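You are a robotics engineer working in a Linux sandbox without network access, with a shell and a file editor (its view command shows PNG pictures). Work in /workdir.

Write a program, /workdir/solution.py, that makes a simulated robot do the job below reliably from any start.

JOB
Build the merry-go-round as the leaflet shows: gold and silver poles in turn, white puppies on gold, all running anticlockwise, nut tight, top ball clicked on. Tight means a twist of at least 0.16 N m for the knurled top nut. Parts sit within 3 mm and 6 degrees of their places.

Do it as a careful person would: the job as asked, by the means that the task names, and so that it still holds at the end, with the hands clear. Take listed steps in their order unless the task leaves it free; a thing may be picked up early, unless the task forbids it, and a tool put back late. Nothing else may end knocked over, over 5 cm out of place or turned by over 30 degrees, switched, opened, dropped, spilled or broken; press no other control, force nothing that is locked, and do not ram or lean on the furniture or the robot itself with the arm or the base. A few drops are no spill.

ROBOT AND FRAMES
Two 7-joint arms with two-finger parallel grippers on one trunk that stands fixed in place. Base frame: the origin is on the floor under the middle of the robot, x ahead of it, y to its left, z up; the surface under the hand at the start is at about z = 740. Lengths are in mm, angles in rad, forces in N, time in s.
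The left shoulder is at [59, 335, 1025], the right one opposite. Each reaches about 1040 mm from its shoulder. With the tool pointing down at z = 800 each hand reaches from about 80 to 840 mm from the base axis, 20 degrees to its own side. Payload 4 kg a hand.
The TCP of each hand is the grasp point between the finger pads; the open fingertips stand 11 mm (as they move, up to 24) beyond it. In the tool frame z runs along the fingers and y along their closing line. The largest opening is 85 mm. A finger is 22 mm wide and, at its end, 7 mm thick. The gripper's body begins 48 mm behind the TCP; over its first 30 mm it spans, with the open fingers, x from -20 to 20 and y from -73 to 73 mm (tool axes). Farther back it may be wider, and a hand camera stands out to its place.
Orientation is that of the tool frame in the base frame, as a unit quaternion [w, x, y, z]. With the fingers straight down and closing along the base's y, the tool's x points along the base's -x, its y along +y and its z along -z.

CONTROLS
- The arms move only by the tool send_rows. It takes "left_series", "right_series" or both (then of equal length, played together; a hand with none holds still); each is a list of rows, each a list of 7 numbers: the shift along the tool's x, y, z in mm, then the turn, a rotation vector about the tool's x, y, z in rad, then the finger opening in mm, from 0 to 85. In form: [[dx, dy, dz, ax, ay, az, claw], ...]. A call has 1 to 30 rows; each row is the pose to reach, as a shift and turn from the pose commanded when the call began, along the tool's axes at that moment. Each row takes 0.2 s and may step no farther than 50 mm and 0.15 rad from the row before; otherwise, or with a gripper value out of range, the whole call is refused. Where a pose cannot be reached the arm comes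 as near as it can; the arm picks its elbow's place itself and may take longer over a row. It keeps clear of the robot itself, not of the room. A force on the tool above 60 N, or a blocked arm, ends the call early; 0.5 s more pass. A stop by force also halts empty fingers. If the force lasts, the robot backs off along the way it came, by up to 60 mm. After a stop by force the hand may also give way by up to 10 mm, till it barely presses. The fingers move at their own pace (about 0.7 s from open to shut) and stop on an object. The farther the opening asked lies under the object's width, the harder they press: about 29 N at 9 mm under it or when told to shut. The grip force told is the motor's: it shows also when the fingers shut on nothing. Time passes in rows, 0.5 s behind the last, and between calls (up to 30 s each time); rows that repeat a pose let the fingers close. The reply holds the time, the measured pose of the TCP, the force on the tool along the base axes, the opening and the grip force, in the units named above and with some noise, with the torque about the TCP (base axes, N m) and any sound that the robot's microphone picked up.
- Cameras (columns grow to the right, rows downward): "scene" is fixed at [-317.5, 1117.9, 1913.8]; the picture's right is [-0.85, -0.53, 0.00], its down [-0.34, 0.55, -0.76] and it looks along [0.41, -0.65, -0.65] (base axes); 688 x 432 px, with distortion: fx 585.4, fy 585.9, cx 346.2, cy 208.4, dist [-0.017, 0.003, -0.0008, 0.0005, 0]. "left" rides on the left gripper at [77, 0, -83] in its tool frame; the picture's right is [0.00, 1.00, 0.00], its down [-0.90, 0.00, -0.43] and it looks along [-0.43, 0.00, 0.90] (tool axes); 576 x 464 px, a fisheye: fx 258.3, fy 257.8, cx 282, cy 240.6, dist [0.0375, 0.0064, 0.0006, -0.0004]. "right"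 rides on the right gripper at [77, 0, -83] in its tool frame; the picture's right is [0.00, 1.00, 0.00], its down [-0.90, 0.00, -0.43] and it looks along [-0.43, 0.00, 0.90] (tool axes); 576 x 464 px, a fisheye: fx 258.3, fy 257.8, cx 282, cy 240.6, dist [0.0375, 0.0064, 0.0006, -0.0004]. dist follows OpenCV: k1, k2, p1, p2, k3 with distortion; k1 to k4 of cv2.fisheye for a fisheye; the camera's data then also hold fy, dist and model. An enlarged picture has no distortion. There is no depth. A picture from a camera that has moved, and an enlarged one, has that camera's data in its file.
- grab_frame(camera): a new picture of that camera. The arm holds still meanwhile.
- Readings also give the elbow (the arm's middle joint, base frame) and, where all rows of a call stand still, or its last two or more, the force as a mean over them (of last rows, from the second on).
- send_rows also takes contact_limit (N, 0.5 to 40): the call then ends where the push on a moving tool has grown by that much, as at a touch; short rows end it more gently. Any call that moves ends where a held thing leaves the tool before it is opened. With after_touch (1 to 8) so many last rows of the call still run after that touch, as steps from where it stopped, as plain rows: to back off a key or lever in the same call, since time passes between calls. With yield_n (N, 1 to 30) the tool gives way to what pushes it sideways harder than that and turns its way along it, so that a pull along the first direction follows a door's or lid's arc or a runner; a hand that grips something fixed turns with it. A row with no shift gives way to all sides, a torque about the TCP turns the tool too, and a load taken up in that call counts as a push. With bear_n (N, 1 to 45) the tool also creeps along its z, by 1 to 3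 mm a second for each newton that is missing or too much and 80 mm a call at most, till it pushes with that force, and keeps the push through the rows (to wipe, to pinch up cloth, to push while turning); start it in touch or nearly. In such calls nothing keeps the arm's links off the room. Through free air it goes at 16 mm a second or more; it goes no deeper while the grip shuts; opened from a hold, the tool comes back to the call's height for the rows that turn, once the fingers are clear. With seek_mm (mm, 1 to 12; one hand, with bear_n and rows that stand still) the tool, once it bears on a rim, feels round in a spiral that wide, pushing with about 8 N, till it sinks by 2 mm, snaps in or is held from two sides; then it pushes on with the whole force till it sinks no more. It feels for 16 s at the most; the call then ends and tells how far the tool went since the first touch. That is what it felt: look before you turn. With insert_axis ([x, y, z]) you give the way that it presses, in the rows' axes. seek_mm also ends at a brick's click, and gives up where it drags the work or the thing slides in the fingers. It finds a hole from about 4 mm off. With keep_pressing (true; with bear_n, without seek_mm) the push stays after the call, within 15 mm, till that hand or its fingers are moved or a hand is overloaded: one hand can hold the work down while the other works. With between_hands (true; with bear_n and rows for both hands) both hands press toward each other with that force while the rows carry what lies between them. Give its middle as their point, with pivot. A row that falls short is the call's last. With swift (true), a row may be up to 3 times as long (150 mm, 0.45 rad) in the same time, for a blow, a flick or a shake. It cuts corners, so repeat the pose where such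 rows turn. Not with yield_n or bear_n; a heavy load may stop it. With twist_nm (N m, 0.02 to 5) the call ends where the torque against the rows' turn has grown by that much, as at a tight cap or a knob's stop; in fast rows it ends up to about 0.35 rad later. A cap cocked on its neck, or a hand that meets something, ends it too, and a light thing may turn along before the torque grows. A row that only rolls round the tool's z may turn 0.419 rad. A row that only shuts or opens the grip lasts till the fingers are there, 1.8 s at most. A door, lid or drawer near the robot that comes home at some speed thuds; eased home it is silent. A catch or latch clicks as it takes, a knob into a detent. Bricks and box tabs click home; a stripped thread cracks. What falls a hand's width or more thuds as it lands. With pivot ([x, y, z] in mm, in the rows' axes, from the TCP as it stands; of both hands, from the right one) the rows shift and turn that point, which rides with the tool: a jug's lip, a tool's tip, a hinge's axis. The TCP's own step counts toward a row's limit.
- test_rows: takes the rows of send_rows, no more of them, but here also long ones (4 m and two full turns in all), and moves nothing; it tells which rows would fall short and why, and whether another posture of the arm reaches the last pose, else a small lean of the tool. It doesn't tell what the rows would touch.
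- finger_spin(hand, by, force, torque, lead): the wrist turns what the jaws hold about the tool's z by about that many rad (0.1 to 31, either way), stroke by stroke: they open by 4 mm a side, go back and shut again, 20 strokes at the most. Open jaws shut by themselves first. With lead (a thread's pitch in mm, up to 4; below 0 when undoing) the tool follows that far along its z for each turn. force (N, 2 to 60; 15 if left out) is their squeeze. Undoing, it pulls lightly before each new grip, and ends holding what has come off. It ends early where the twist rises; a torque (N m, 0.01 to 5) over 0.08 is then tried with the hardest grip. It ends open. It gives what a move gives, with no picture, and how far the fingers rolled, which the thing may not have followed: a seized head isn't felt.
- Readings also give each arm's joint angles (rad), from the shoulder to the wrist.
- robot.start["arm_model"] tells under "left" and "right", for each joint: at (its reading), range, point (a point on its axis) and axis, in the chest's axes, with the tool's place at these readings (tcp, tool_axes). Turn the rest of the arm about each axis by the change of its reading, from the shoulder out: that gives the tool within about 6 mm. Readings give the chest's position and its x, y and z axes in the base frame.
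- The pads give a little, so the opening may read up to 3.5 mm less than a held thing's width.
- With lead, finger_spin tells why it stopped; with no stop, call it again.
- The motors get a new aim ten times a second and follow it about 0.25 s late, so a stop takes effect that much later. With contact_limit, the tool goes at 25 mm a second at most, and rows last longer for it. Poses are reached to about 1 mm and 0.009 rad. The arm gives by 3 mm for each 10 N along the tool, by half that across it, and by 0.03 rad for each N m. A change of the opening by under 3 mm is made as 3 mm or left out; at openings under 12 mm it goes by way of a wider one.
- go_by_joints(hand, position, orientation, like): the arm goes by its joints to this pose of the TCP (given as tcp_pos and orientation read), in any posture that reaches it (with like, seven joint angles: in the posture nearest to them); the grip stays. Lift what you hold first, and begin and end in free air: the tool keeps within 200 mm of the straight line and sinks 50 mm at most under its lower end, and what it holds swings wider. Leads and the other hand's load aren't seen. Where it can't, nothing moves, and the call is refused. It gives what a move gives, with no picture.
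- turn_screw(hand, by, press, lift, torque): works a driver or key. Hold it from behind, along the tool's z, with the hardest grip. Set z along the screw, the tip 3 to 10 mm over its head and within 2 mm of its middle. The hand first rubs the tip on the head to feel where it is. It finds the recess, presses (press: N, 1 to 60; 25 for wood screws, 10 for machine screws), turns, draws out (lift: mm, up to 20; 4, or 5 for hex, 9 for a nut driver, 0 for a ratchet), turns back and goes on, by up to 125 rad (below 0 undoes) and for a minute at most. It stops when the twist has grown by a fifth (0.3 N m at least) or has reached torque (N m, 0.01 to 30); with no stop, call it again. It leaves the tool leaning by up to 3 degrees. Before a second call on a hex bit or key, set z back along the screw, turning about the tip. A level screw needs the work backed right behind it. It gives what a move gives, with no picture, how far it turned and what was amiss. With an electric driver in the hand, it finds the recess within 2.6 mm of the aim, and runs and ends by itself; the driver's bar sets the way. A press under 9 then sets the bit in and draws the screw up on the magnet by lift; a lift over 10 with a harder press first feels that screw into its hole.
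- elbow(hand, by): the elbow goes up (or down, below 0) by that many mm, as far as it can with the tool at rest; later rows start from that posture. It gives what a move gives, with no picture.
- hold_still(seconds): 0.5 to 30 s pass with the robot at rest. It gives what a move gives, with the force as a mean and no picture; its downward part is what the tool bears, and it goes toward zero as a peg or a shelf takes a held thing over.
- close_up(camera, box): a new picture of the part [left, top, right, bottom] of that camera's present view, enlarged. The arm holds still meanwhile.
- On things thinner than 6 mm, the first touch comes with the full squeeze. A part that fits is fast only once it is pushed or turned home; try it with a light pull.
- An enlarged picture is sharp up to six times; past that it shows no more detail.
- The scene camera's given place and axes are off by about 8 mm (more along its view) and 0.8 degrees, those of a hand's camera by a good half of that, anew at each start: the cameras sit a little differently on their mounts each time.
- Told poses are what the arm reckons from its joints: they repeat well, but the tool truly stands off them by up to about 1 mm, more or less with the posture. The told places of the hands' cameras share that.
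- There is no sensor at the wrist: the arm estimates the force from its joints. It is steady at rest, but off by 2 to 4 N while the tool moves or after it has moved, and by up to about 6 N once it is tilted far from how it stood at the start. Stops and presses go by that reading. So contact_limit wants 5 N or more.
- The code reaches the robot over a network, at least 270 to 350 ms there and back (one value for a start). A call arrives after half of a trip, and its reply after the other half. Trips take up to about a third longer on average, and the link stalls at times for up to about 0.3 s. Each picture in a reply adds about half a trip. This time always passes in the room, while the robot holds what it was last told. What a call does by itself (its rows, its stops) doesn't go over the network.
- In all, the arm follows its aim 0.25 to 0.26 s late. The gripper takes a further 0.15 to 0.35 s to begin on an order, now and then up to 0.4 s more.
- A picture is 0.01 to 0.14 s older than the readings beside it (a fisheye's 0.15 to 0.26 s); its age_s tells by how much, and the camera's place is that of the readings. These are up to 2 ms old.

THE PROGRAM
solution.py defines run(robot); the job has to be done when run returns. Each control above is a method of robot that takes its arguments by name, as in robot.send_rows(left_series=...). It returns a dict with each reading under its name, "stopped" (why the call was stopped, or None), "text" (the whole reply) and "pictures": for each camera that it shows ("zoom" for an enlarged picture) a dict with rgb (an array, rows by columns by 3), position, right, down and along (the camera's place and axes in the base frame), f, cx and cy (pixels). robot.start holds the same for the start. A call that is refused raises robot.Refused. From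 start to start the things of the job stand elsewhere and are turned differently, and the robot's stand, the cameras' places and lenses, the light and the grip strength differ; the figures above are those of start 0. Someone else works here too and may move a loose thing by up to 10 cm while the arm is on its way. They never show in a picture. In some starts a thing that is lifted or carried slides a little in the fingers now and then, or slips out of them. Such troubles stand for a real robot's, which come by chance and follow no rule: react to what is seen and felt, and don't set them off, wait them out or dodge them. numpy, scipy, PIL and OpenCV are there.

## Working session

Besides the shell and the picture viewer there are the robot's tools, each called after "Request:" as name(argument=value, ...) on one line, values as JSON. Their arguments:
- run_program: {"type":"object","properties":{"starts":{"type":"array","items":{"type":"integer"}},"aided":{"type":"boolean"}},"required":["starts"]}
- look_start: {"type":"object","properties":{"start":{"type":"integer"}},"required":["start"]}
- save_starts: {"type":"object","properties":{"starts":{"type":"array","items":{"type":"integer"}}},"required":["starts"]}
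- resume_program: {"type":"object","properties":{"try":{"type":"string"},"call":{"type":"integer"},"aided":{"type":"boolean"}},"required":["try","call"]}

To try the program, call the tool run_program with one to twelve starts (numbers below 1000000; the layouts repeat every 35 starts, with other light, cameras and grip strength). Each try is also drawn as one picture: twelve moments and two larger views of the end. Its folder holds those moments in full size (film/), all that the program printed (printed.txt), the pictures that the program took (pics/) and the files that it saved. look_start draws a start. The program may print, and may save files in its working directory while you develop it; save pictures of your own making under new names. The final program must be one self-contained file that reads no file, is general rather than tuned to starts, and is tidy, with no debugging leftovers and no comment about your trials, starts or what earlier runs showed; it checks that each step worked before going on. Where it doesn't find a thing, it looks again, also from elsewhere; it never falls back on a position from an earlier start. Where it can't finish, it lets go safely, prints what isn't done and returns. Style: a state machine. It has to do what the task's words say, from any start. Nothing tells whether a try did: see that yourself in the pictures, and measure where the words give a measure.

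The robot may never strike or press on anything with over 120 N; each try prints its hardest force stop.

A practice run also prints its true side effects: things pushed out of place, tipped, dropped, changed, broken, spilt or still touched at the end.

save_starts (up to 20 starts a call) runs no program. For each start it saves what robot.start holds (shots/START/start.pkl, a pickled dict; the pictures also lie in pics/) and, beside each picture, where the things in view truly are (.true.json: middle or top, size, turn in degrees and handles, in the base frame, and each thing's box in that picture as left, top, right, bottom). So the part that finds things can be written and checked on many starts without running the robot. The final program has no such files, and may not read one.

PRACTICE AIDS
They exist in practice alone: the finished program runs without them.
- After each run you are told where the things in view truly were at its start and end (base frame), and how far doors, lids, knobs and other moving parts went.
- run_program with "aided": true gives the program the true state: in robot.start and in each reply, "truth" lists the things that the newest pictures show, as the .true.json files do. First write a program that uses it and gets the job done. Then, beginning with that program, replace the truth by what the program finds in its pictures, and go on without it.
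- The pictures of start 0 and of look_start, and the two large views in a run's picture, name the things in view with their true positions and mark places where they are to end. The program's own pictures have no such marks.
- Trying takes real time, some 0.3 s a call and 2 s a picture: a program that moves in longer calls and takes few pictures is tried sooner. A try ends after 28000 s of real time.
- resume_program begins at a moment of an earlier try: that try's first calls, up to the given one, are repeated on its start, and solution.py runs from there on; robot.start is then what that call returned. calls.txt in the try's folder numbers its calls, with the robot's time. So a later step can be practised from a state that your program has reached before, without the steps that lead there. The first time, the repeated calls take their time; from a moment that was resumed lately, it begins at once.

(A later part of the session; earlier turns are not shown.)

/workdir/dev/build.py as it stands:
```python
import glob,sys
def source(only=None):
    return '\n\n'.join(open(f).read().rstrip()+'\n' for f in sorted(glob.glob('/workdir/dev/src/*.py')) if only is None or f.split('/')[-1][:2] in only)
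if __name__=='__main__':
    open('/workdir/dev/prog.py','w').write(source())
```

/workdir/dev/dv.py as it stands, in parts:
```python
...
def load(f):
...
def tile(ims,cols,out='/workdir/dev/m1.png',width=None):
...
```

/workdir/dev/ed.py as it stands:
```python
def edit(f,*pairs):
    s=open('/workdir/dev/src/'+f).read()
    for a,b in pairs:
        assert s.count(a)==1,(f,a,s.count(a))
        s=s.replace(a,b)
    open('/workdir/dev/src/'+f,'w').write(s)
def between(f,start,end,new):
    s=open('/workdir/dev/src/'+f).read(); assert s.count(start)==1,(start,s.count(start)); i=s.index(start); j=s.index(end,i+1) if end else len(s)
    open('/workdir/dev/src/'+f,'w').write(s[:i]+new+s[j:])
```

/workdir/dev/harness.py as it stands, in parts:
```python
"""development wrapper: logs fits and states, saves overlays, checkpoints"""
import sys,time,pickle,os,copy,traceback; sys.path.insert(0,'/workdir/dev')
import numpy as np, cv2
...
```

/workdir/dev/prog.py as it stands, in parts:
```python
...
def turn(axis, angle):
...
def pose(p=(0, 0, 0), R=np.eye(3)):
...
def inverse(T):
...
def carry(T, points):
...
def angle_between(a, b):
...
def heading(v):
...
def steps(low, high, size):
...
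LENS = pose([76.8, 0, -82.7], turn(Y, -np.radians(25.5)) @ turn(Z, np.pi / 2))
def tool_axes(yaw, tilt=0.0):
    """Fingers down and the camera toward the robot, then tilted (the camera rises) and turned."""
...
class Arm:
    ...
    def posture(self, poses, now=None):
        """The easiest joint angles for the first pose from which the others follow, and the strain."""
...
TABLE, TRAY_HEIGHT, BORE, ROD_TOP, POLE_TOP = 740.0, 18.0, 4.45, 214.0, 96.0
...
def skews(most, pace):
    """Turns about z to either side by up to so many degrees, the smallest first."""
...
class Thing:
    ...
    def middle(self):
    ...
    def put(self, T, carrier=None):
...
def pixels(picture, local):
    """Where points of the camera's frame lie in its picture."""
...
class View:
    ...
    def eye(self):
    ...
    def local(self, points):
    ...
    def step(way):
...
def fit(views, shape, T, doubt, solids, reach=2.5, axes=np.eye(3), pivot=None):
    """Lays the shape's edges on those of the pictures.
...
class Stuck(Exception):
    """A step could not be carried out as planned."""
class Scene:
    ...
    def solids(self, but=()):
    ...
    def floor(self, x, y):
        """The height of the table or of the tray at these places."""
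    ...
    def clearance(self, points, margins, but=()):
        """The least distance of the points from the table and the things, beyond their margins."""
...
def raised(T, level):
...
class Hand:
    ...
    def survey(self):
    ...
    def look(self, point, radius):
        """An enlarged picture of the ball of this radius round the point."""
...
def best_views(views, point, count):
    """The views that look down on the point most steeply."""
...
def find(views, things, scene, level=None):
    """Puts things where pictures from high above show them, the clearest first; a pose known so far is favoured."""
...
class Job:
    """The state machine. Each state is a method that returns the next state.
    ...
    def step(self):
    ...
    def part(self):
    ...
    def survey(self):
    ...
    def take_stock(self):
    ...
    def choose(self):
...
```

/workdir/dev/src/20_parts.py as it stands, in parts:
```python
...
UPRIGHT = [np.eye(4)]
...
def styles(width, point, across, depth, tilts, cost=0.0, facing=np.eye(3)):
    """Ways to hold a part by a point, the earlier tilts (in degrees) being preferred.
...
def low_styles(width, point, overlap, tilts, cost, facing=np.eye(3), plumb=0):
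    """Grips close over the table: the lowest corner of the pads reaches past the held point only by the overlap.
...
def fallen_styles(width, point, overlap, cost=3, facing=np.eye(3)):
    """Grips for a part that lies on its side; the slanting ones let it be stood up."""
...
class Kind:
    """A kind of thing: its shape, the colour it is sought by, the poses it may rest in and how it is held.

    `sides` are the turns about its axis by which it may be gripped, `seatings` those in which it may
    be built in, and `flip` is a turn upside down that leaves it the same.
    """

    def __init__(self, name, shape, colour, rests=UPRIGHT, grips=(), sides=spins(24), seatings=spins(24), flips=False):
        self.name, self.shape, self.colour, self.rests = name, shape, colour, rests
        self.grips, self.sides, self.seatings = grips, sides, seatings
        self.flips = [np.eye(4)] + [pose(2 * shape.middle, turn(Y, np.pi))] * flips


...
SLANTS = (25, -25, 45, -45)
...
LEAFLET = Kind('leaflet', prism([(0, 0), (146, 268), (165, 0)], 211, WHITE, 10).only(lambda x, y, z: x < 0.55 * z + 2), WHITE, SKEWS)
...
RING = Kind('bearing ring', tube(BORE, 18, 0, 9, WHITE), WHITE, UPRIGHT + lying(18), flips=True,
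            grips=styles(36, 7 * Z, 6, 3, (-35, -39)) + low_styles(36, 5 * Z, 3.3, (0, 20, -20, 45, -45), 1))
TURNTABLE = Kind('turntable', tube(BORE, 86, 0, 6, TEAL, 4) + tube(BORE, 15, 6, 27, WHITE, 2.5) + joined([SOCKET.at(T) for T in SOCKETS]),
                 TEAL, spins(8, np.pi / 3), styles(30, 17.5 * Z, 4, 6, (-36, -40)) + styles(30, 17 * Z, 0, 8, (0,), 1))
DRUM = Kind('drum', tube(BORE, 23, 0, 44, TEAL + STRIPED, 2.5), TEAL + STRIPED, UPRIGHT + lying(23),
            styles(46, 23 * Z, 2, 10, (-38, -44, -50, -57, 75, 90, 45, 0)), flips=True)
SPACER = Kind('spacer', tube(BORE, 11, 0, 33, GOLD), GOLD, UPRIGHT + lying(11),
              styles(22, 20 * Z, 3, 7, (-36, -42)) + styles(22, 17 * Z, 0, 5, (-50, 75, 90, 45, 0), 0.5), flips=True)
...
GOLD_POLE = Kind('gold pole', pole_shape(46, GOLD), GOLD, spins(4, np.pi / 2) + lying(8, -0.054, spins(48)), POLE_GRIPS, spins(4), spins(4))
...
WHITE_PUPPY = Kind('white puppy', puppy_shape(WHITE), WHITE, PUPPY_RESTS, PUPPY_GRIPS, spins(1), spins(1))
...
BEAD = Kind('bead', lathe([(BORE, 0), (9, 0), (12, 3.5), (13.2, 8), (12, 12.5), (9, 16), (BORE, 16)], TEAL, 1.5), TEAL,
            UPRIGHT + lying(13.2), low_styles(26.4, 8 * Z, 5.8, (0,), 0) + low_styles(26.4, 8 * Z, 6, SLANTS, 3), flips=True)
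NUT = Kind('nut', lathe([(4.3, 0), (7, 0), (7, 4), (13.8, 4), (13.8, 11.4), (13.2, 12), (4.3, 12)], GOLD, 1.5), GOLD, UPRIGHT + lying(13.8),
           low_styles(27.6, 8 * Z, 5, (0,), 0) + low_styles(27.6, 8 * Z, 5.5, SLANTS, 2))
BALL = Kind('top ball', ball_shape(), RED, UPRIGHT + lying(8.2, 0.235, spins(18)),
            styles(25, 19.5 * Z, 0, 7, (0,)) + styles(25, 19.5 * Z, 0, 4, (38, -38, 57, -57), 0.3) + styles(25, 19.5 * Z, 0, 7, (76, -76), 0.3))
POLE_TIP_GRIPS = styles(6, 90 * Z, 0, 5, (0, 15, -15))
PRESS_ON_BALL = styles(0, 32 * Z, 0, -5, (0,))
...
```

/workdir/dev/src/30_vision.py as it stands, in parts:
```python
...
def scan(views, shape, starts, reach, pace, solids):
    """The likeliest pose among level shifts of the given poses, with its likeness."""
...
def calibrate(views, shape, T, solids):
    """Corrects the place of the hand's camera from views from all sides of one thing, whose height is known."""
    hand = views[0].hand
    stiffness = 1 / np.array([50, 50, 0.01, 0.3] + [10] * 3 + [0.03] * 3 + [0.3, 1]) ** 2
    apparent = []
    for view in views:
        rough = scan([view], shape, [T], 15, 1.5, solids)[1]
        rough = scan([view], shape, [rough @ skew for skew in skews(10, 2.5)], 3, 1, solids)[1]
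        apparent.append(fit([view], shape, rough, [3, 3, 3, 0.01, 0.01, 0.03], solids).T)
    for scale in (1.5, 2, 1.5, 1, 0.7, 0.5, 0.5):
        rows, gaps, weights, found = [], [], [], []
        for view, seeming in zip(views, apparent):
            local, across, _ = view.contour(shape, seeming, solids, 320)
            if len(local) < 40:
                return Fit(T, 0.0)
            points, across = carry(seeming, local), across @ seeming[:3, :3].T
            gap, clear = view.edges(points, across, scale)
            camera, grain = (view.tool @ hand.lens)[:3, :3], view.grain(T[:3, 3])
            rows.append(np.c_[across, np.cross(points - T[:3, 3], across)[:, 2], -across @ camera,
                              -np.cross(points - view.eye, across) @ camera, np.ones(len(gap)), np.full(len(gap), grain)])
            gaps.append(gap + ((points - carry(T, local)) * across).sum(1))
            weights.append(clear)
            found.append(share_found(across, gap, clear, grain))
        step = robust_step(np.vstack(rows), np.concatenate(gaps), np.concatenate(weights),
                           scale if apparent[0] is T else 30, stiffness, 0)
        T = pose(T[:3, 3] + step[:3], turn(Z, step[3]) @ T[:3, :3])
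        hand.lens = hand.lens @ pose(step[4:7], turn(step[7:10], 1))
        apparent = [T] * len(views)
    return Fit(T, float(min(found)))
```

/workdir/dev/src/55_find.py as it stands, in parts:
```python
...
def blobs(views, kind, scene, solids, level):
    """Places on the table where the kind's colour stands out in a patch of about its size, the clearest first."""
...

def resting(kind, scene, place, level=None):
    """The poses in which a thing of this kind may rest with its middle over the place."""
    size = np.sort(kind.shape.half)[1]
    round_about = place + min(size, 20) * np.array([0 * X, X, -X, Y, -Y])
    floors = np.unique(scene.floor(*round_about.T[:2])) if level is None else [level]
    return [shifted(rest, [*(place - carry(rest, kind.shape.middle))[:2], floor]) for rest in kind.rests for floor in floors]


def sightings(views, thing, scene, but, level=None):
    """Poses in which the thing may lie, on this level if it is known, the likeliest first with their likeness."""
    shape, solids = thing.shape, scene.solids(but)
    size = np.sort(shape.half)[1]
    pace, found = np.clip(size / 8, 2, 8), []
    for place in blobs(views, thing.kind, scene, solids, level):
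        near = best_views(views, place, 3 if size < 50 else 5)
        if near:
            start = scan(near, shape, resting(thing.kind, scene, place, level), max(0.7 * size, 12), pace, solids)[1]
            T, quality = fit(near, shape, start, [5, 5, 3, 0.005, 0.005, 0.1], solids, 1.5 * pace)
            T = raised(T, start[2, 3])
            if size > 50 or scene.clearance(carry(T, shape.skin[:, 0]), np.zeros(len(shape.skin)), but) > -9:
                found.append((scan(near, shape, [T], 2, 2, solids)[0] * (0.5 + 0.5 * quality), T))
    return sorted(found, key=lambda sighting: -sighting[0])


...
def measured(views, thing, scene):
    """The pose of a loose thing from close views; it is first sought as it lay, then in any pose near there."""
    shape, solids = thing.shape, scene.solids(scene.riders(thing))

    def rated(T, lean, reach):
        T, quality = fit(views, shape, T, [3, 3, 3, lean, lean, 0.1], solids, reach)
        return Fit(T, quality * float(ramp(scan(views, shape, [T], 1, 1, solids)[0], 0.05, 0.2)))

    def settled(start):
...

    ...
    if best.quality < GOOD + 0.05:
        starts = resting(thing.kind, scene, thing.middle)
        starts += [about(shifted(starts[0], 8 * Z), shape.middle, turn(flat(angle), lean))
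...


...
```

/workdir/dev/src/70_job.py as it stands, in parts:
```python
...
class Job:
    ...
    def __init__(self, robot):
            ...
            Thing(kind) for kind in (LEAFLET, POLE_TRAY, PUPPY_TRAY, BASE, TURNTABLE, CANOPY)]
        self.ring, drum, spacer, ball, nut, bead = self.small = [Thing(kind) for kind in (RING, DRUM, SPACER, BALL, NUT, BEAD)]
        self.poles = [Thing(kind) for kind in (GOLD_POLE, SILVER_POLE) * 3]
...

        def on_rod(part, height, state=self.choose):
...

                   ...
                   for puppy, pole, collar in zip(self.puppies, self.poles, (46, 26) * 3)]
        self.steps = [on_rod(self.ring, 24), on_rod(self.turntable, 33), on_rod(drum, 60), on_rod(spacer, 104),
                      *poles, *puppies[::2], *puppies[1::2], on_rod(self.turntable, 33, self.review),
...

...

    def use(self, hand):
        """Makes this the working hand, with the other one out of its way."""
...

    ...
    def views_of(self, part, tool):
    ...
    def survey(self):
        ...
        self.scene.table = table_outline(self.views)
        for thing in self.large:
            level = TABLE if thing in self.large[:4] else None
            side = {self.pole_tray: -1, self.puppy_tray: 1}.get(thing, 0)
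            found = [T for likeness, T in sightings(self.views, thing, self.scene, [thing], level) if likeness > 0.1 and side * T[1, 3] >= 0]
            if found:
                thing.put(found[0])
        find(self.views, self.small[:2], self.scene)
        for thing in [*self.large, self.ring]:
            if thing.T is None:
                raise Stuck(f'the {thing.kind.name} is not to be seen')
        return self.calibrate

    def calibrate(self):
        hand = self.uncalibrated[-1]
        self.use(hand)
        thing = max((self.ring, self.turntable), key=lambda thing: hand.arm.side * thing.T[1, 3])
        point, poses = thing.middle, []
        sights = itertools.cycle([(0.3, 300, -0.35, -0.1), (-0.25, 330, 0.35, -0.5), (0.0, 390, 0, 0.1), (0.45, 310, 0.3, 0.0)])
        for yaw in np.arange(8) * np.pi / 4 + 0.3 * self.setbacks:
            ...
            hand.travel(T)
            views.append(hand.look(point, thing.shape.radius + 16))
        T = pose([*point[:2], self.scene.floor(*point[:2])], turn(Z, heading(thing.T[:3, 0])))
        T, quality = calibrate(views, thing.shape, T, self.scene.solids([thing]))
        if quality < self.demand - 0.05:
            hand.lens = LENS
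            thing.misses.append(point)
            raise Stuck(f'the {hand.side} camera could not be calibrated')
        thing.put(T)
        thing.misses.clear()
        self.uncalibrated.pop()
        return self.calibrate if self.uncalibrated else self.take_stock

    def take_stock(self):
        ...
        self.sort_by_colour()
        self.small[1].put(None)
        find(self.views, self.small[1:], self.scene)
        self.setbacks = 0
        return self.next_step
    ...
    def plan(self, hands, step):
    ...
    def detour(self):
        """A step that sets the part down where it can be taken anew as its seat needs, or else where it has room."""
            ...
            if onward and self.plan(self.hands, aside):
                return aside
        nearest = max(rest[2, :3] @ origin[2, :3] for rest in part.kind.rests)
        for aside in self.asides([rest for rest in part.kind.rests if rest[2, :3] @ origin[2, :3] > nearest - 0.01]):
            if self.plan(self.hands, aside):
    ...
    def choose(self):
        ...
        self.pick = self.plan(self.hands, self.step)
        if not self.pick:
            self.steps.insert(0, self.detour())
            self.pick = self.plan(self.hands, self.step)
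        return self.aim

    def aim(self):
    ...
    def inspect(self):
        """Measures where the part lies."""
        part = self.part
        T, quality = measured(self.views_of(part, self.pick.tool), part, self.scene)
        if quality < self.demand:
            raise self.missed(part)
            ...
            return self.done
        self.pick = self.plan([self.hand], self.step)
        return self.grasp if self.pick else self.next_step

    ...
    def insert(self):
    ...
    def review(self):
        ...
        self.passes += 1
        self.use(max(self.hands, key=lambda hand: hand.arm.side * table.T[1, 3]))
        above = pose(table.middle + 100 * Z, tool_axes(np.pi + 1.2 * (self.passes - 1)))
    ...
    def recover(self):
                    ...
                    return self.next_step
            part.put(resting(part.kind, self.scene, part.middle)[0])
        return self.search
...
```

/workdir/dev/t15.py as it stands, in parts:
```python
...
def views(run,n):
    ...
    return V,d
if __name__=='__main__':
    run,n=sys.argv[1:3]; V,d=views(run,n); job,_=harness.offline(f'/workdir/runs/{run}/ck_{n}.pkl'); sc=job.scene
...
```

```bash
cd /workdir/dev; cp -r src src_v3; cat dv.py; cat > /tmp/e1.py <<'EOF'
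import sys; sys.path.insert(0,'/workdir/dev')
from ed import *
edit('70_job.py',
("""        find(self.views, self.small[:2], self.scene)
        for thing in [*self.large, self.ring]:
            if thing.T is None:
                raise Stuck(f'the {thing.kind.name} is not to be seen')
        return self.calibrate
""","""        for thing in self.large:
            if thing.T is None:
                raise Stuck(f'the {thing.kind.name} is not to be seen')
        return self.calibrate
"""),
("""        hand = self.uncalibrated[-1]
        self.use(hand)
        thing = max((self.ring, self.turntable), key=lambda thing: hand.arm.side * thing.T[1, 3])
        point, poses = thing.middle, []
""","""        \"\"\"Finds how a camera truly sits on its hand, from pictures of the base from all round.\"\"\"
        hand, base = self.uncalibrated[-1], self.base
        self.use(hand)
        point, poses = base.middle, []
"""),
("""            views.append(hand.look(point, thing.shape.radius + 16))
        T = pose([*point[:2], self.scene.floor(*point[:2])], turn(Z, heading(thing.T[:3, 0])))
        T, quality = calibrate(views, thing.shape, T, self.scene.solids([thing]))
        if quality < self.demand - 0.05:
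            hand.lens = LENS
            thing.misses.append(point)
            raise Stuck(f'the {hand.side} camera could not be calibrated')
        thing.put(T)
        thing.misses.clear()
""","""            views.append(hand.look(point, base.shape.radius + 16))
        T, quality = calibrate(views, base.shape, pose([*point[:2], TABLE]), self.scene.solids([base]))
        if quality < self.demand - 0.05:
            hand.lens = LENS
            raise Stuck(f'the {hand.side} camera could not be calibrated')
        base.put(T)
"""),
("""        self.small[1].put(None)
        find(self.views, self.small[1:], self.scene)
""","""        find(self.views, self.small, self.scene)
"""),
("self.ring, drum, spacer, ball, nut, bead = self.small","ring, drum, spacer, ball, nut, bead = self.small"),
("on_rod(self.ring, 24)","on_rod(ring, 24)"),
)
edit('30_vision.py',
("""        rough = scan([view], shape, [rough @ skew for skew in skews(10, 2.5)], 3, 1, solids)[1]
""","""        rough = scan([view], shape, [rough], 3, 1, solids)[1]
"""))
EOF
python3 /tmp/e1.py; python3 build.py; grep -n "self.ring\|job.ring" src/*.py harness.py
```

```text
from prog import *
import pickle,time,sys
class FakeHand:
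    def __init__(s,side,green): s.side=side; s.green=green; s.lens=LENS; s.load=None
    def bodies(s,T): return [(gripper(s.opening),T)]
def load(f):
    d=pickle.load(open(f,'rb')); H={s:FakeHand(s,g) for s,g in d['green'].items()}; V=[]
    for e in d['log']:
        h=H[e['hand']]; h.T=e['tool']; h.opening=e['opening']; v=View(e['pic'],h); v.tag=e['tag']; V.append(v)
    return V,H,d
def plane(v,o,a,b,ra,rb,res,step=5,img=None):
    us=np.arange(ra[0],ra[1],res); ws=np.arange(rb[1],rb[0],-res)
    P=np.array(o,float)+us[None,:,None]*np.array(a,float)+ws[:,None,None]*np.array(b,float)
    im=v.sample(v.picture['rgb'] if img is None else img,P)[...,::-1].copy(); ov=im.copy()
    for u in range(int(np.ceil(ra[0]/step))*step,int(ra[1]),step):
        x=int(round((u-ra[0])/res)); cv2.line(ov,(x,0),(x,len(ws)),(255,0,0),1)
        if u%(2*step)==0: [cv2.putText(i,str(u),(x+2,12),0,0.4,(255,0,0),1) for i in (im,ov)]
    for w in range(int(np.ceil(rb[0]/step))*step,int(rb[1]),step):
        y=int(round((rb[1]-w)/res)); cv2.line(ov,(0,y),(len(us),y),(255,0,0),1)
        if w%(2*step)==0: [cv2.putText(i,str(w),(2,y-2),0,0.4,(255,0,0),1) for i in (im,ov)]
    return cv2.addWeighted(im,0.7,ov,0.3,0)
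def tile(ims,cols,out='/workdir/dev/m1.png',width=None):
    rows=[]
    for k in range(0,len(ims),cols):
        r=ims[k:k+cols]; h=max(i.shape[0] for i in r); rows.append(np.hstack([np.pad(i,((0,h-i.shape[0]),(0,3),(0,0))) for i in r]))
    w=max(r.shape[1] for r in rows); M=np.vstack([np.pad(r,((0,3),(0,w-r.shape[1]),(0,0))) for r in rows])
    if width: M=cv2.resize(M,None,fx=width/w,fy=width/w,interpolation=cv2.INTER_AREA)
    cv2.imwrite(out,M)
def draw(v,items,scale=1,solids=(),text=None):
    im=cv2.resize(v.picture['rgb'][...,::-1].copy(),None,fx=scale,fy=scale,interpolation=cv2.INTER_CUBIC)
    for shape,T in items:
        P=v.contour(shape,T,list(solids),400)[0]
        for u in pixels(v.picture,v.local(carry(T,P))): cv2.circle(im,tuple(np.round(((u+0.5)*scale-0.5)*8).astype(int).tolist()),6,(255,0,255),-1,cv2.LINE_AA,3)
    if text: cv2.putText(im,text,(5,22),0,0.7,(0,0,0),4); cv2.putText(im,text,(5,22),0,0.7,(0,255,255),2)
    return im
def classes(v):
    pal={RED:(0,0,255),TEAL:(255,200,0),GOLD:(0,230,255),WHITE:(255,255,255),BROWN:(0,60,140),WOOD:(120,160,200),GREEN:(0,90,0)}
    im=np.zeros(v.picture['rgb'].shape,np.float32)
    for c in (GREEN,WOOD,BROWN,WHITE,TEAL,RED,GOLD): a=v.colours[c][...,None]; im=im*(1-a)+a*np.array(pal[c],np.float32)
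    return im.astype(np.uint8)
def truth(d,n): return [np.array(t['centre']) for t in d['truth'] if n in t['name']]
def fitparams(name,make,x0,views,names,solids=(),Ls=(8,5,3,2,1.5,1,1),h=0.5):
    x=np.array(x0,float); hs=np.ones(len(x))*h
    def resid(x,M):
        sh,T=make(x); r=[]
        for v,Q,n,w,P0 in M:
            P,m,s=sh.contour(carry(inverse(T),v.eye),3000); P=carry(T,P); m=m@T[:3,:3].T
            D=np.linalg.norm(P0[:,None]-P[None],axis=2)+15*(1-n@m.T); j=D.argmin(1)
            r.append(((Q-P[j])*m[j]).sum(1))
        return np.concatenate(r)
    for Lr in Ls:
        sh,T=make(x); M=[]
        for v in views:
            P,n,_=v.contour(sh,T,list(solids),200)
            if len(P)<15: continue
            P=carry(T,P); n=n@T[:3,:3].T; d,w=v.edges(P,n,Lr); M.append((v,P+d[:,None]*n,n,w,P))
        w0=np.concatenate([m[3] for m in M]); r=resid(x,M)
        J=np.stack([np.clip((resid(x-e*hs,M)-resid(x+e*hs,M))/(2*h),-8,8) for e in np.eye(len(x))],1); dx=np.zeros(len(x))
        for it in range(6):
            w=w0/(1+((r-J@dx)/(0.3+Lr/2*0.7**it))**2); dx=np.linalg.solve(J.T@(J*w[:,None])+0.1*np.eye(len(x)),J.T@(w*r))
        x+=dx
    print(name,dict(zip(names.split(),x.round(1).tolist())),'res',np.median(abs(r)).round(2))
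    return x
def cal_truth(views,items):
    hand=views[0].hand
    for scale in narrowing(8,0.7):
        rows,gaps,ws=[],[],[]
        for v in views:
            for shape,T in items:
                P,n,_=v.contour(shape,T,[],200)
                if len(P)<40: continue
                P=carry(T,P); n=n@T[:3,:3].T; g,w=v.edges(P,n,scale); C=(v.tool@hand.lens)[:3,:3]
                rows.append(np.c_[-n@C,-np.cross(P-v.eye,n)@C]); gaps.append(g); ws.append(w)
        x=robust_step(np.vstack(rows),np.concatenate(gaps),np.concatenate(ws),2*scale,np.array([.01]*3+[100]*3),0)
        hand.lens=hand.lens@pose(x[:3],turn(x[3:],1))
    e=inverse(LENS)@hand.lens; return e[:3,3].round(1),np.degrees(rotvec(e[:3,:3])).round(2)
def cal_all(V,H,d):
    b=truth(d,'base')[0]; t=truth(d,'turntable')[0]; r=truth(d,'ring')[0]
    items=[(lathe([(0,6),(92,6),(92,15.6),(85,15.6),(85,24),(4,24),(4,214),(0,214)],spacing=3),pose([b[0],b[1],740])),
      (lathe([(4.45,0),(86,0),(86,6),(15,6),(15,27),(4.45,27)],spacing=3),pose([t[0],t[1],758])),(tube(4.45,18,0,9),pose([r[0],r[1],758]))]
    return [cal_truth([v for v in V if v.hand.side==s],items) for s in H]
def loadfit(f):
    d=pickle.load(open(f,'rb')); V=[]
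    for e in d['views']:
        h=FakeHand('x',e['green']); h.lens=e['lens']; h.T=e['tool']; h.opening=round(min(85,e['width'])); V.append(View(e['pic'],h))
    return V,d
```

```bash
cd /workdir/dev; cat > t22.py <<'EOF'
"""offline: survey views -> stock -> plan of all steps. t22.py run [part names]"""
from dv import *
import harness,prog as P,glob,os
np.set_printoptions(precision=1,suppress=True,linewidth=170)
def job_of(run):
    f=sorted(glob.glob(f'/workdir/runs/{run}/views_*.pkl'),key=lambda f:int(f.split('_')[-1][:-4]))[0]
    V,H,d=load(f); n=int(run.split('start')[1])%35
    for s in H: H[s].lens=d['lens'][s]
    class R: start=pickle.load(open(f'/workdir/shots/{n}/start.pkl','rb'))
    job=Job(R()); job.views=V; c=f'/tmp/stock_{run}.pkl'; th=job.scene.things
    for h in job.hands:
        T=pose([300,h.arm.side*460,1085],tool_axes(0)); h.T=T; h.angles=h.arm.posture([T])[0]
    if os.path.exists(c) and not os.environ.get('FRESH'):
        job.scene.table,L=pickle.load(open(c,'rb'))
        for t,(k,o) in zip(th,L): t.carrier=None if k is None else th[k]; t.offset=o
        return job,d
    job.look_round=lambda:None
    for h in job.hands: h.glide=lambda *a,**k:None
    job.survey(); job.take_stock()
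    pickle.dump((job.scene.table,[(None if t.carrier is None else th.index(t.carrier),t.offset) for t in th]),open(c,'wb'))
    return job,d
if __name__=='__main__':
  for run in sys.argv[1:]:
    job,d=job_of(run); print('==',run,[(t.kind.name,None if t.T is None else (t.middle.round().astype(int).tolist(),round(np.degrees(angle_between(t.T[:3,2],Z))))) for t in job.small]); line=''
    while job.steps:
        if job.step.state!=job.choose: job.steps.pop(0); continue
        t=time.time(); part=job.part; job.passes=0
        try: job.choose()
        except Stuck as e: line+=f' !!{e}'; part.put(job.seat,job.step.carrier); job.steps.pop(0); continue
        p=job.pick; line+=f" {part.kind.name.split()[-1][:4]}{'' if job.step.carrier else '*'}:{p.hand.side[0]}{p.cost:.1f}"+(f'({time.time()-t:.0f}s)' if time.time()-t>4 else '')
        part.put(job.seat,job.step.carrier); job.steps.pop(0)
    print(line,flush=True)
EOF
(python3 t22.py 025_start{35,37,38,39,41,43} > /tmp/a.txt 2>&1 &) ; python3 t22.py 025_start{44,45,46,47,48,51} > /tmp/b.txt 2>&1; sleep 20; cat /tmp/a.txt /tmp/b.txt
```

```text
== 025_start35 [('bearing ring', ([269, -253, 763], 0)), ('drum', ([219, -63, 763], 90)), ('spacer', ([421, -346, 757], 0)), ('top ball', ([305, -392, 752], 77)), ('nut', ([268, -209, 772], 90)), ('bead', ([411, -402, 748], 0))]
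 ring:l5.8 turn:l0.5 drum:r4.1 !!the spacer cannot be gripped pole:r0.8 pole:r1.8 pole:r1.6 pole:r0.9 pole:r1.5 pole:r0.8 pupp:l4.3 pupp:l5.2 pupp:l6.4 pupp:r9.8 pupp:l6.3 pupp:l5.6 cano:r0.8 bead:r-0.0 !!the nut cannot be gripped ball:r1.1
== 025_start37 [('bearing ring', ([369, -302, 763], 0)), ('drum', ([337, -117, 763], 90)), ('spacer', ([370, -257, 775], 0)), ('top ball', ([567, -401, 774], 0)), ('nut', ([387, -451, 746], 0)), ('bead', ([480, -443, 748], 0))]
 ring*:l6.7(5s) ring:l-0.4 turn:l0.5 drum:l2.7 spac:r2.2 pole:r0.6 pole:r0.9 pole:r0.9 pole:r0.4 pole:r0.2 pole:r0.4 pupp:l4.4 pupp:l3.4 pupp:l5.3 pupp:l6.1 pupp:l5.4 pupp:l7.0 cano:r0.6 bead:r-0.4 nut:r-0.4 ball:r-0.6
== 025_start38 [('bearing ring', ([321, -353, 762], 0)), ('drum', ([324, -167, 763], 90)), ('spacer', ([321, -306, 775], 0)), ('top ball', ([527, -451, 770], 77)), ('nut', ([321, -501, 746], 0)), ('bead', ([468, -439, 771], 90))]
 ring*:l7.6(4s) ring:l-0.2 turn:l0.8 drum:l2.9 spac:r3.4 pole:r0.4 pole:r1.1 pole:r0.7 pole:r-0.1 pole:r0.3 pole:r0.3 pupp:l4.9 pupp:l4.1 pupp:r5.9 pupp:r6.5 pupp:r7.5 pupp:l7.0 cano:r0.0 !!the bead cannot be gripped nut:r-0.4 ball:r-0.2
== 025_start39 [('bearing ring', ([419, -252, 763], 0)), ('drum', ([421, -64, 763], 90)), ('spacer', ([419, -206, 774], 0)), ('top ball', ([543, -414, 752], 77)), ('nut', ([478, -397, 746], 0)), ('bead', ([429, -380, 748], 0))]
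 ring:r2.5 turn:l0.3 drum:r2.5 spac:r2.0 pole:r1.3 pole:r1.4 pole:r0.8 pole:r0.7 pole:r0.5 pole:r0.6 pupp:l3.3 pupp:l3.5 pupp:l4.4 pupp:l4.2 pupp:l4.6 pupp:l6.7 cano:r1.3 bead:r0.5 nut:r-0.1 ball:r0.3
== 025_start41 [('bearing ring', ([319, -203, 763], 0)), ('drum', ([319, -100, 780], 0)), ('spacer', ([319, -157, 774], 0)), ('top ball', ([425, -287, 774], 0)), ('nut', ([397, -360, 746], 0)), ('bead', ([452, -359, 748], 0))]
 ring:l9.1 turn:l0.3 drum:r2.9 spac:r2.9 pole:r1.7 pole:r2.0 pole:r1.6 pole:r1.4 pole:r1.2 pole:r1.0 pupp:l4.3 pupp:l4.0 pupp:l4.1 pupp:l5.8 pupp:l5.2 pupp:l5.2 cano:r1.4 bead:r0.4 nut:r0.5 ball:r0.3
== 025_start43 [('bearing ring', ([369, -253, 763], 0)), ('drum', ([408, -69, 763], 90)), ('spacer', ([369, -207, 774], 0)), ('top ball', ([510, -385, 752], 77)), ('nut', ([414, -377, 746], 0)), ('bead', ([369, -295, 771], 90))]
 ring*:l7.6(5s) ring:l-0.6 turn:l0.4 drum:r3.1 spac:r2.3 pole:r0.9 pole:r1.2 pole:r1.4 pole:r1.0 pole:r0.5 pole:r0.5 pupp:l4.6 pupp:l3.0 pupp:l4.9 pupp:l4.8 pupp:l5.5 pupp:l5.0 cano:r0.9 !!the bead cannot be gripped nut:r0.0 ball:r1.5
== 025_start44 [('bearing ring', ([271, -304, 762], 0)), ('drum', ([264, -122, 763], 90)), ('spacer', ([270, -258, 774], 0)), ('top ball', None), ('nut', ([470, -426, 746], 0)), ('bead', ([272, -348, 771], 90))]
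 ring*:l8.1(5s) ring:l0.1 turn:l0.7 drum:l3.2 spac:r3.7 pole:r1.2 pole:r1.4 pole:r1.1 pole:r0.6 pole:r0.9 pole:r0.7 pupp:l5.0 pupp:l5.6 pupp:l6.7 pupp:l6.4 pupp:l7.5 pupp:l5.6 cano:r0.3 !!the bead cannot be gripped nut:r-0.8 !!the top ball is not to be seen
== 025_start45 [('bearing ring', ([419, -303, 762], 0)), ('drum', ([384, -118, 763], 90)), ('spacer', ([419, -257, 775], 0)), ('top ball', ([561, -434, 752], 77)), ('nut', ([492, -454, 746], 0)), ('bead', ([556, -461, 753], 90))]
 ring:r1.7 turn:l0.5 drum:r2.2 spac:r1.8 pole:r1.1 pole:r1.1 pole:r0.5 pole:r0.5 pole:r-0.0 pole:r0.3 pupp:l4.5 pupp:l3.4 pupp:l4.7 pupp:l5.8 pupp:l4.9 pupp:l6.8 cano:r1.0 !!the bead cannot be gripped nut:r-0.5 !!the top ball cannot be gripped
== 025_start46 [('bearing ring', ([319, -303, 762], 0)), ('drum', ([318, -121, 763], 90)), ('spacer', ([319, -257, 775], 0)), ('top ball', ([445, -442, 756], 0)), ('nut', ([320, -387, 764], 0)), ('bead', ([353, -427, 753], 90))]
 ring*:l6.8(5s) ring:l-0.4 turn:l0.6 drum:l2.8 spac:r2.8 pole:r1.0 pole:r1.3 pole:r0.6 pole:r0.2 pole:r0.5 pole:r0.5 pupp:l4.4 pupp:l3.8 pupp:r6.5 pupp:l5.4 pupp:r6.2 pupp:l6.5 cano:r0.4 !!the bead cannot be gripped nut:r1.0 ball:r-0.8
== 025_start47 [('bearing ring', ([269, -203, 763], 0)), ('drum', ([269, -101, 780], 0)), ('spacer', ([269, -157, 775], 0)), ('top ball', ([384, -367, 752], 77)), ('nut', ([297, -330, 746], 0)), ('bead', ([464, -303, 771], 90))]
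 ring*:l6.8(9s) ring:l1.3 turn:l0.3 drum:r3.2 spac:r3.2 pole:r1.6 pole:r2.5 pole:r1.9 pole:r1.0 pole:r1.4 pole:r1.0 pupp:l4.1 pupp:l5.6 pupp:l5.3 pupp:r10.9 pupp:l5.8 pupp:l5.4 cano:r1.3 bead:r4.7 nut:r2.8 ball:r1.0
== 025_start48 [('bearing ring', ([267, -202, 762], 0)), ('drum', ([264, -99, 780], 0)), ('spacer', ([265, -157, 774], 0)), ('top ball', ([432, -364, 752], 77)), ('nut', ([382, -365, 746], 0)), ('bead', ([332, -364, 748], 0))]
 ring*:l5.6(7s) ring:l0.2 turn:l0.5 drum:r3.4 spac:r3.4 pole:r1.2 pole:r2.0 pole:r2.2 pole:r1.5 pole:r1.8 pole:r1.0 pupp:l4.4 pupp:l6.2 pupp:l6.2 pupp:r11.3 pupp:l6.3 pupp:l7.2 cano:r1.2 bead:r1.7 nut:r0.4 ball:r0.4
== 025_start51 [('bearing ring', ([271, -252, 762], 0)), ('drum', ([213, -101, 763], 90)), ('spacer', ([270, -205, 774], 0)), ('top ball', ([265, -378, 752], 77)), ('nut', ([320, -396, 746], 0)), ('bead', ([274, -314, 771], 90))]
 ring*:l8.5(5s) ring:r0.4 turn:l0.6 drum:l4.7 spac:r3.3 pole:r0.9 pole:r1.2 pole:r1.6 pole:r1.4 pole:r1.6 pole:r0.8 pupp:l4.6 pupp:l4.1 pupp:l6.0 pupp:l6.0 pupp:r9.2 pupp:l5.5 cano:r0.7 !!the bead cannot be gripped nut:r1.2 !!the top ball cannot be gripped
```

```bash
cd /workdir; python3 - <<'EOF'
import json,glob
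for n in range(35):
    K={}
    for f in glob.glob(f'shots/{n}/**/*.true.json',recursive=True):
        d=json.load(open(f)); th=d['things'] if isinstance(d,dict) else d
        for t in th: K[t['name']]=t
    if n==0: print(K.keys(), [ (k,v) for k,v in K.items() if 'drum' in k])
    print(n,[(k.split()[-1],[round(x) for x in v['centre']],v.get('tilt')) for k,v in K.items() if any(w in k for w in('bead','nut','ball','drum','column','ring','canopy'))])
EOF
```

```text
dict_keys(['round red base', 'white bearing ring', 'teal turntable', 'gold pole', 'white wooden puppy', 'silver pole', 'brown wooden puppy', 'striped drum']) [('striped drum', {'name': 'striped drum', 'centre': [218.0, -64.0, 763.0], 'size': [46.0, 46.0, 44.0], 'yaw': -164.0, 'tilt': 90, 'foot_top_z': [736.0, 790.0], 'box': [85, 46, 136, 93]})]
0 [('ring', [269, -254, 762], 0), ('drum', [218, -64, 763], 90)]
1 [('ring', [419, -254, 762], 0), ('drum', [401, -64, 763], 90)]
2 [('ring', [369, -304, 762], 0), ('drum', [336, -118, 763], 90)]
3 [('ring', [319, -354, 762], 0), ('drum', [322, -169, 763], 90)]
4 [('ring', [419, -254, 762], 0), ('drum', [422, -65, 763], 90)]
5 [('ring', [369, -304, 762], 0), ('drum', [368, -126, 763], 90)]
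6 [('ring', [319, -204, 762], 0), ('drum', [319, -102, 780], 0)]
7 [('ring', [419, -204, 762], 0), ('drum', [419, -102, 780], 0)]
8 [('ring', [369, -254, 762], 0), ('drum', [408, -71, 763], 90)]
9 [('ring', [269, -304, 762], 0), ('drum', [263, -122, 763], 90)]
10 [('ring', [419, -304, 762], 0), ('drum', [384, -118, 763], 90)]
11 [('ring', [319, -304, 762], 0), ('drum', [316, -122, 763], 90)]
12 [('ring', [269, -204, 762], 0), ('drum', [269, -102, 780], 0)]
13 [('ring', [267, -204, 762], 0), ('drum', [265, -102, 780], 0)]
14 [('ring', [389, -258, 762], 0), ('drum', [365, -132, 780], 0)]
15 [('ring', [419, -254, 762], 0), ('drum', [419, -152, 780], 0)]
16 [('ring', [269, -254, 762], 0), ('drum', [216, -106, 770], 28)]
17 [('ring', [419, -304, 762], 0), ('drum', [419, -202, 780], 0)]
18 [('ring', [419, -204, 762], 0), ('drum', [444, -18, 763], 90)]
19 [('ring', [369, -354, 762], 0), ('drum', [374, -175, 763], 90)]
20 [('ring', [369, -304, 762], 0), ('drum', [348, -122, 763], 90)]
21 [('ring', [269, -254, 762], 0), ('drum', [269, -152, 780], 0)]
22 [('ring', [369, -354, 762], 0), ('drum', [369, -252, 780], 0)]
23 [('ring', [319, -204, 762], 0), ('drum', [319, -102, 780], 0)]
24 [('ring', [369, -304, 762], 0), ('drum', [369, -202, 780], 0)]
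25 [('ring', [319, -204, 762], 0), ('drum', [286, -102, 780], 0)]
26 [('ring', [319, -154, 762], 0), ('drum', [319, -52, 780], 0)]
27 [('ring', [469, -254, 762], 0), ('drum', [438, -151, 780], 0)]
28 [('ring', [423, -256, 762], 0), ('drum', [416, -154, 780], 0)]
29 [('ring', [319, -204, 762], 0), ('drum', [319, -102, 780], 0)]
30 [('ring', [419, -204, 762], 0), ('drum', [388, -16, 763], 90)]
31 [('ring', [419, -254, 762], 0), ('drum', [416, -73, 763], 90)]
32 [('ring', [319, -154, 762], 0), ('drum', [319, -52, 780], 0)]
33 [('ring', [319, -254, 762], 0), ('drum', [319, -152, 780], 0)]
34 [('ring', [322, -152, 762], 0), ('drum', [321, -50, 780], 0)]
```

```bash
cd /workdir/dev; cat > t23.py <<'EOF'
from t22 import *
ims=[]
for a in sys.argv[1:]:
    s,x,y=a.split(','); job,d=job_of(f'025_start{s}' if '_' not in s else s); p=np.array([float(x),float(y),760.])
    for v in best_views(job.views,p,2):
        u=pixels(v.picture,v.local(p)).round().astype(int); im=np.pad(v.picture['rgb'][...,::-1],((60,60),(60,60),(0,0)))[u[1]:u[1]+120,u[0]:u[0]+120]
        im=cv2.resize(im,None,fx=3,fy=3,interpolation=cv2.INTER_CUBIC); cv2.putText(im,s,(5,22),0,0.7,(0,255,255),2); ims.append(im)
tile(ims,4)
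EOF
python3 t23.py 38,468,-439 43,369,-295 44,272,-348 45,556,-461 46,353,-427 51,274,-340 35,420,-346 35,269,-209
```

```text
(no output)
```

View /workdir/dev/m1.png

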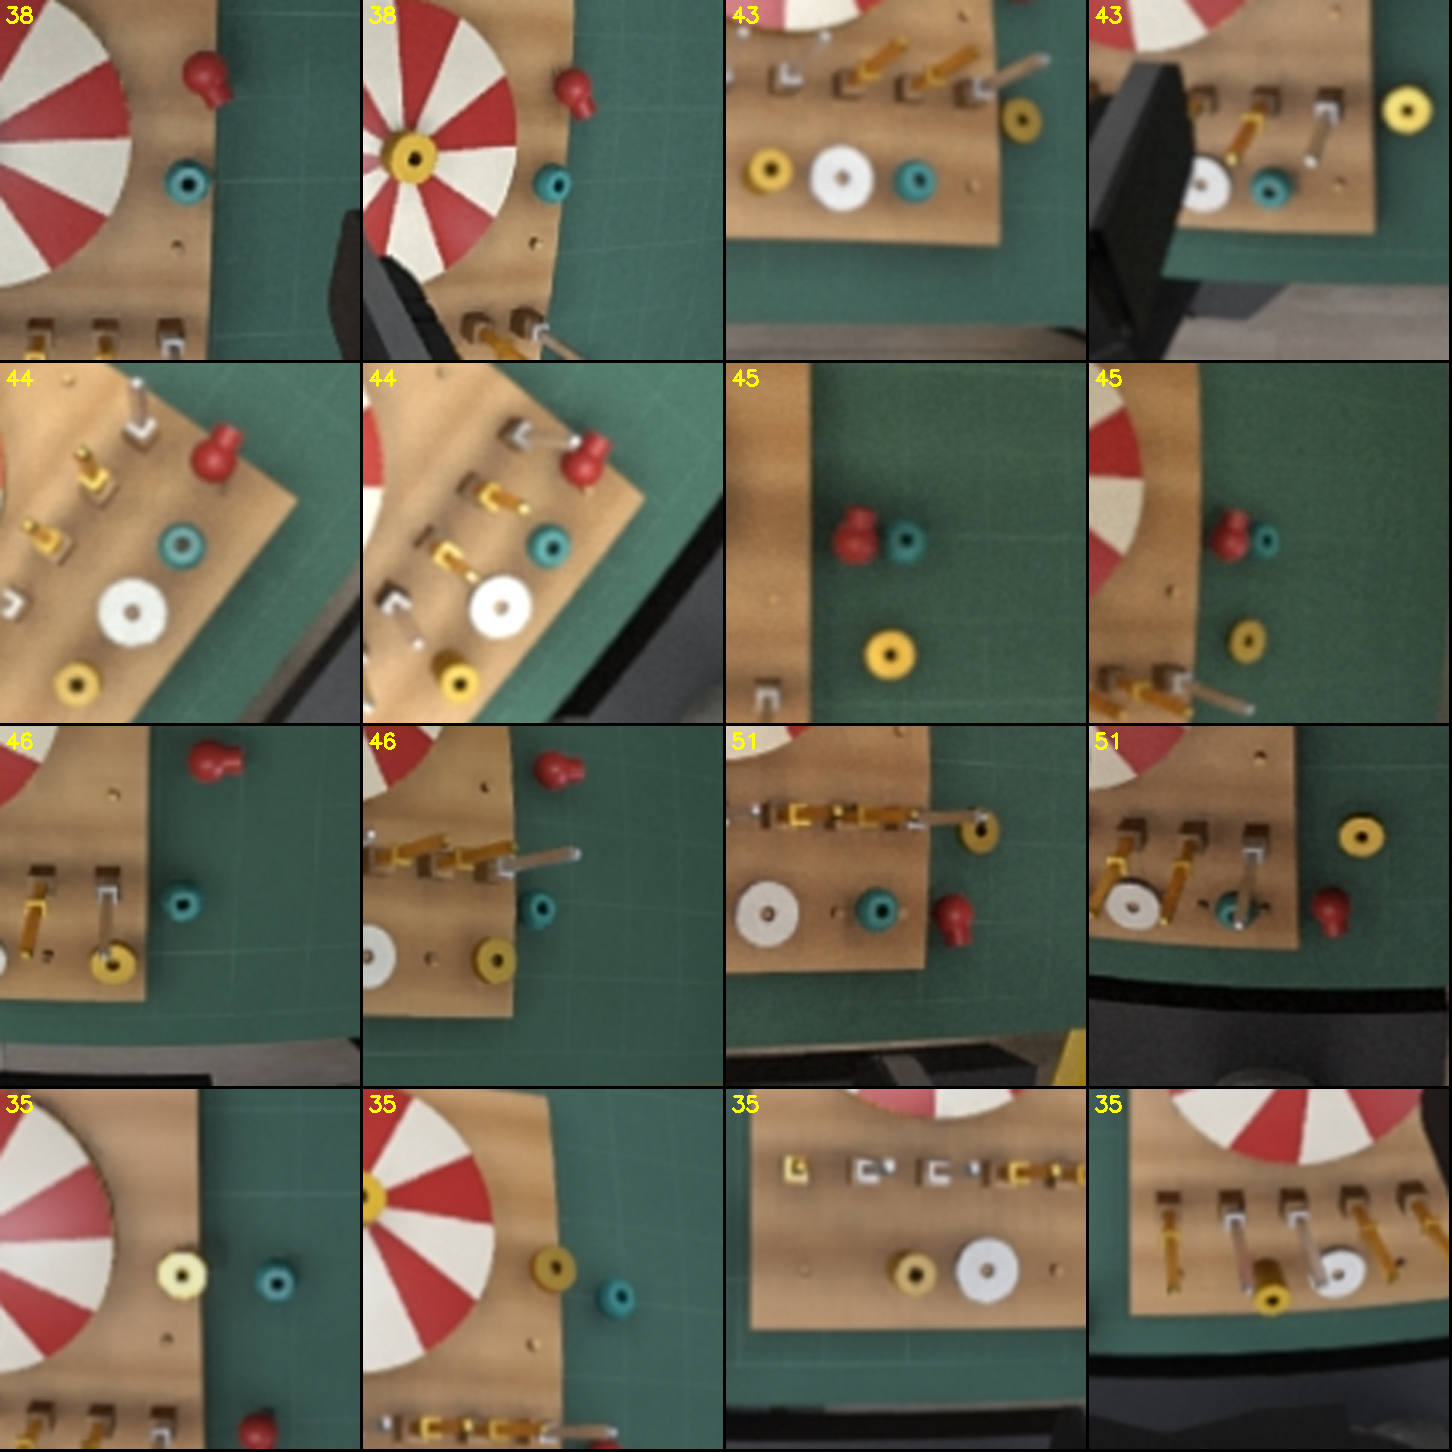

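```bash
cd /workdir/dev; cat > /tmp/e2.py <<'EOF'
import sys; sys.path.insert(0,'/workdir/dev')
from ed import *
edit('55_find.py',
("""def resting(kind, scene, place, level=None):
    \"\"\"The poses in which a thing of this kind may rest with its middle over the place.\"\"\"
""","""def resting(kind, rests, scene, place, level=None):
    \"\"\"The poses in which a thing of this kind may rest with its middle over the place.\"\"\"
"""),
("for rest in kind.rests for floor in floors]","for rest in rests for floor in floors]"),
("resting(thing.kind, scene, place, level), max(0.7 * size, 12)","resting(thing.kind, thing.kind.usual_rests, scene, place, level), max(0.7 * size, 12)"),
("starts = resting(thing.kind, scene, thing.middle)","starts = resting(thing.kind, thing.kind.rests, scene, thing.middle)"),
)
edit('70_job.py',
("resting(part.kind, self.scene, part.middle)[0]","resting(part.kind, UPRIGHT, self.scene, part.middle)[0]"),
("""                return aside
        raise Stuck(f'the {part.kind.name} cannot be gripped')
""","""                return aside
        return None
"""),
("""        if not self.pick:
            self.steps.insert(0, self.detour())
            self.pick = self.plan(self.hands, self.step)
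        return self.aim
""","""        aside = None if self.pick else self.detour()
        if aside:
            self.steps.insert(0, aside)
            self.pick = self.plan(self.hands, aside)
        return self.aim if self.pick else self.inspect
"""),
("""        \"\"\"Measures where the part lies.\"\"\"
        part = self.part
        T, quality = measured(self.views_of(part, self.pick.tool), part, self.scene)
""","""        \"\"\"Measures where the part lies; this may also show a grip where none was found before.\"\"\"
        part = self.part
        self.use(self.pick.hand if self.pick else self.nearest_hand(part))
        T, quality = measured(self.views_of(part, self.pick.tool if self.pick else pose(part.middle, tool_axes(0))), part, self.scene)
"""),
("""        self.pick = self.plan([self.hand], self.step)
        return self.grasp""","""        self.pick = self.pick and self.plan([self.hand], self.step)
        return self.grasp"""),
("""    def use(self, hand):""","""    def nearest_hand(self, thing):
        return max(self.hands, key=lambda hand: hand.arm.side * thing.T[1, 3])

    def use(self, hand):"""),
("self.use(max(self.hands, key=lambda hand: hand.arm.side * table.T[1, 3]))","self.use(self.nearest_hand(table))"),
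)
edit('20_parts.py',
("""    be built in, and `flip` is a turn upside down that leaves it the same.
""","""    be built in, and `flips` the turns upside down that leave it the same. A disc seldom stands on its rim.
"""),
("""        self.flips = [np.eye(4)]""","""        self.usual_rests = [rest for rest in rests if carry(rest, shape.middle)[2] < 1.2 * shape.middle[2]]
        self.flips = [np.eye(4)]"""),
("+ low_styles(36, 5 * Z, 3.3, (0, 20, -20, 45, -45), 1))","+ low_styles(36, 5 * Z, 3.3, (0, 20, -20, 45, -45), 1)\n            + fallen_styles(36, 4.5 * Z, 5, 6))"),
("low_styles(26.4, 8 * Z, 6, SLANTS, 3), flips=True)","low_styles(26.4, 8 * Z, 6, SLANTS, 3)\n            + fallen_styles(26.4, 8 * Z, 5, 6), flips=True)"),
("low_styles(27.6, 8 * Z, 5.5, SLANTS, 2))","low_styles(27.6, 8 * Z, 5.5, SLANTS, 2) + fallen_styles(27.6, 8 * Z, 5, 6))"),
("styles(25, 19.5 * Z, 0, 7, (76, -76), 0.3))","styles(25, 19.5 * Z, 0, 7, (76, -76), 0.3)\n            + [style for roll in (np.pi / 2, -np.pi / 2) for style in styles(33, 15.4 * Z, 0, 8, (0,), 4, turn(X, roll) @ turn(X, np.sign(roll) * 0.235))])"),
)
EOF
python3 /tmp/e2.py; python3 build.py; cat > /tmp/t.py <<'EOF'
import sys; sys.path.insert(0,'/workdir/dev')
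from t22 import *
for k in (RING,DRUM,SPACER,BALL,NUT,BEAD,GOLD_POLE,WHITE_PUPPY,TURNTABLE,LEAFLET): print(k.name,len(k.rests),len(k.usual_rests))
for st in BALL.grips[-2:]:
  for side in BALL.sides:
    tool=BALL.rests[1]@side@inverse(st.grip)
    if tool[2,2]<-0.97: print(tool[:3,2].round(2),tool[:3,1].round(2),tool[:3,3], carry(inverse(tool)@BALL.rests[1],BALL.shape.skin[:,0])[:,1].min(),carry(inverse(tool)@BALL.rests[1],BALL.shape.skin[:,0])[:,1].max())
job,d=job_of('025_start44'); V=job.views; sc=job.scene; t=job.small[3]; sol=sc.solids([t])
print([b.round() for b in blobs(V,t.kind,sc,sol,None)])
for l,T in sightings(V,t,sc,[t]): print(round(l,2),carry(T,t.shape.middle).round())
EOF
python3 /tmp/t.py
```

```text
bearing ring 13 1
drum 13 13
spacer 13 13
top ball 19 19
nut 13 1
bead 13 1
gold pole 52 52
white puppy 72 72
turntable 8 8
leaflet 9 9
[array([ 288., -395.,  783.]), array([734.,  82., 765.]), array([ 602., -157.,  765.]), array([ 634., -154.,  765.]), array([737.,  41., 765.]), array([ 605., -182.,  765.]), array([ 615., -138.,  765.]), array([728., -47., 765.])]
```

```bash
cd /workdir/dev; cat > /tmp/e2.py <<'EOF'
import sys; sys.path.insert(0,'/workdir/dev')
from ed import *
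edit('20_parts.py',
("styles(33, 15.4 * Z, 0, 8, (0,), 4, turn(X, roll) @ turn(X, np.sign(roll) * 0.235))","styles(32.1, 16 * Z, 0, 4, (0,), 4, turn(X, roll))"))
EOF
python3 /tmp/e2.py; python3 build.py; cat > /tmp/t.py <<'EOF'
import sys; sys.path.insert(0,'/workdir/dev')
from t22 import *
job,d=job_of('025_start44'); V=job.views; sc=job.scene; t=job.small[3]; sol=sc.solids([t]); shape=t.shape
place=blobs(V,t.kind,sc,sol,None)[0]; near=best_views(V,place,3); print(len(near),[v.eye.round() for v in near])
l,start=scan(near,shape,resting(t.kind,t.kind.usual_rests,sc,place),12,2,sol); print(l,start)
T,q=fit(near,shape,start,[5,5,3,.005,.005,.1],sol,3); T=raised(T,start[2,3]); print(T,q,sc.clearance(carry(T,shape.skin[:,0]),np.zeros(len(shape.skin)),[t]))
print(job.pole_tray.T)
EOF
python3 /tmp/t.py
```

```text
3 [array([ 250., -307., 1182.]), array([ 431., -316., 1182.]), array([ 448., -567., 1184.])]
1.1823073396851367 [[  -0.2   -0.3   -0.9  297. ]
 [   0.1   -0.9    0.3 -394.8]
 [  -1.     0.     0.2  748.2]
 [   0.     0.     0.     1. ]]
[[  -0.2   -0.3   -0.9  296.6]
 [   0.1   -0.9    0.3 -394.5]
 [  -1.     0.     0.2  748.3]
 [   0.     0.     0.     1. ]] 0.7409382285550619 -9.0
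[[   1.    -0.    -0.   386.9]
 [   0.     1.    -0.  -289.3]
 [   0.     0.     1.   740.1]
 [   0.     0.     0.     1. ]]
```

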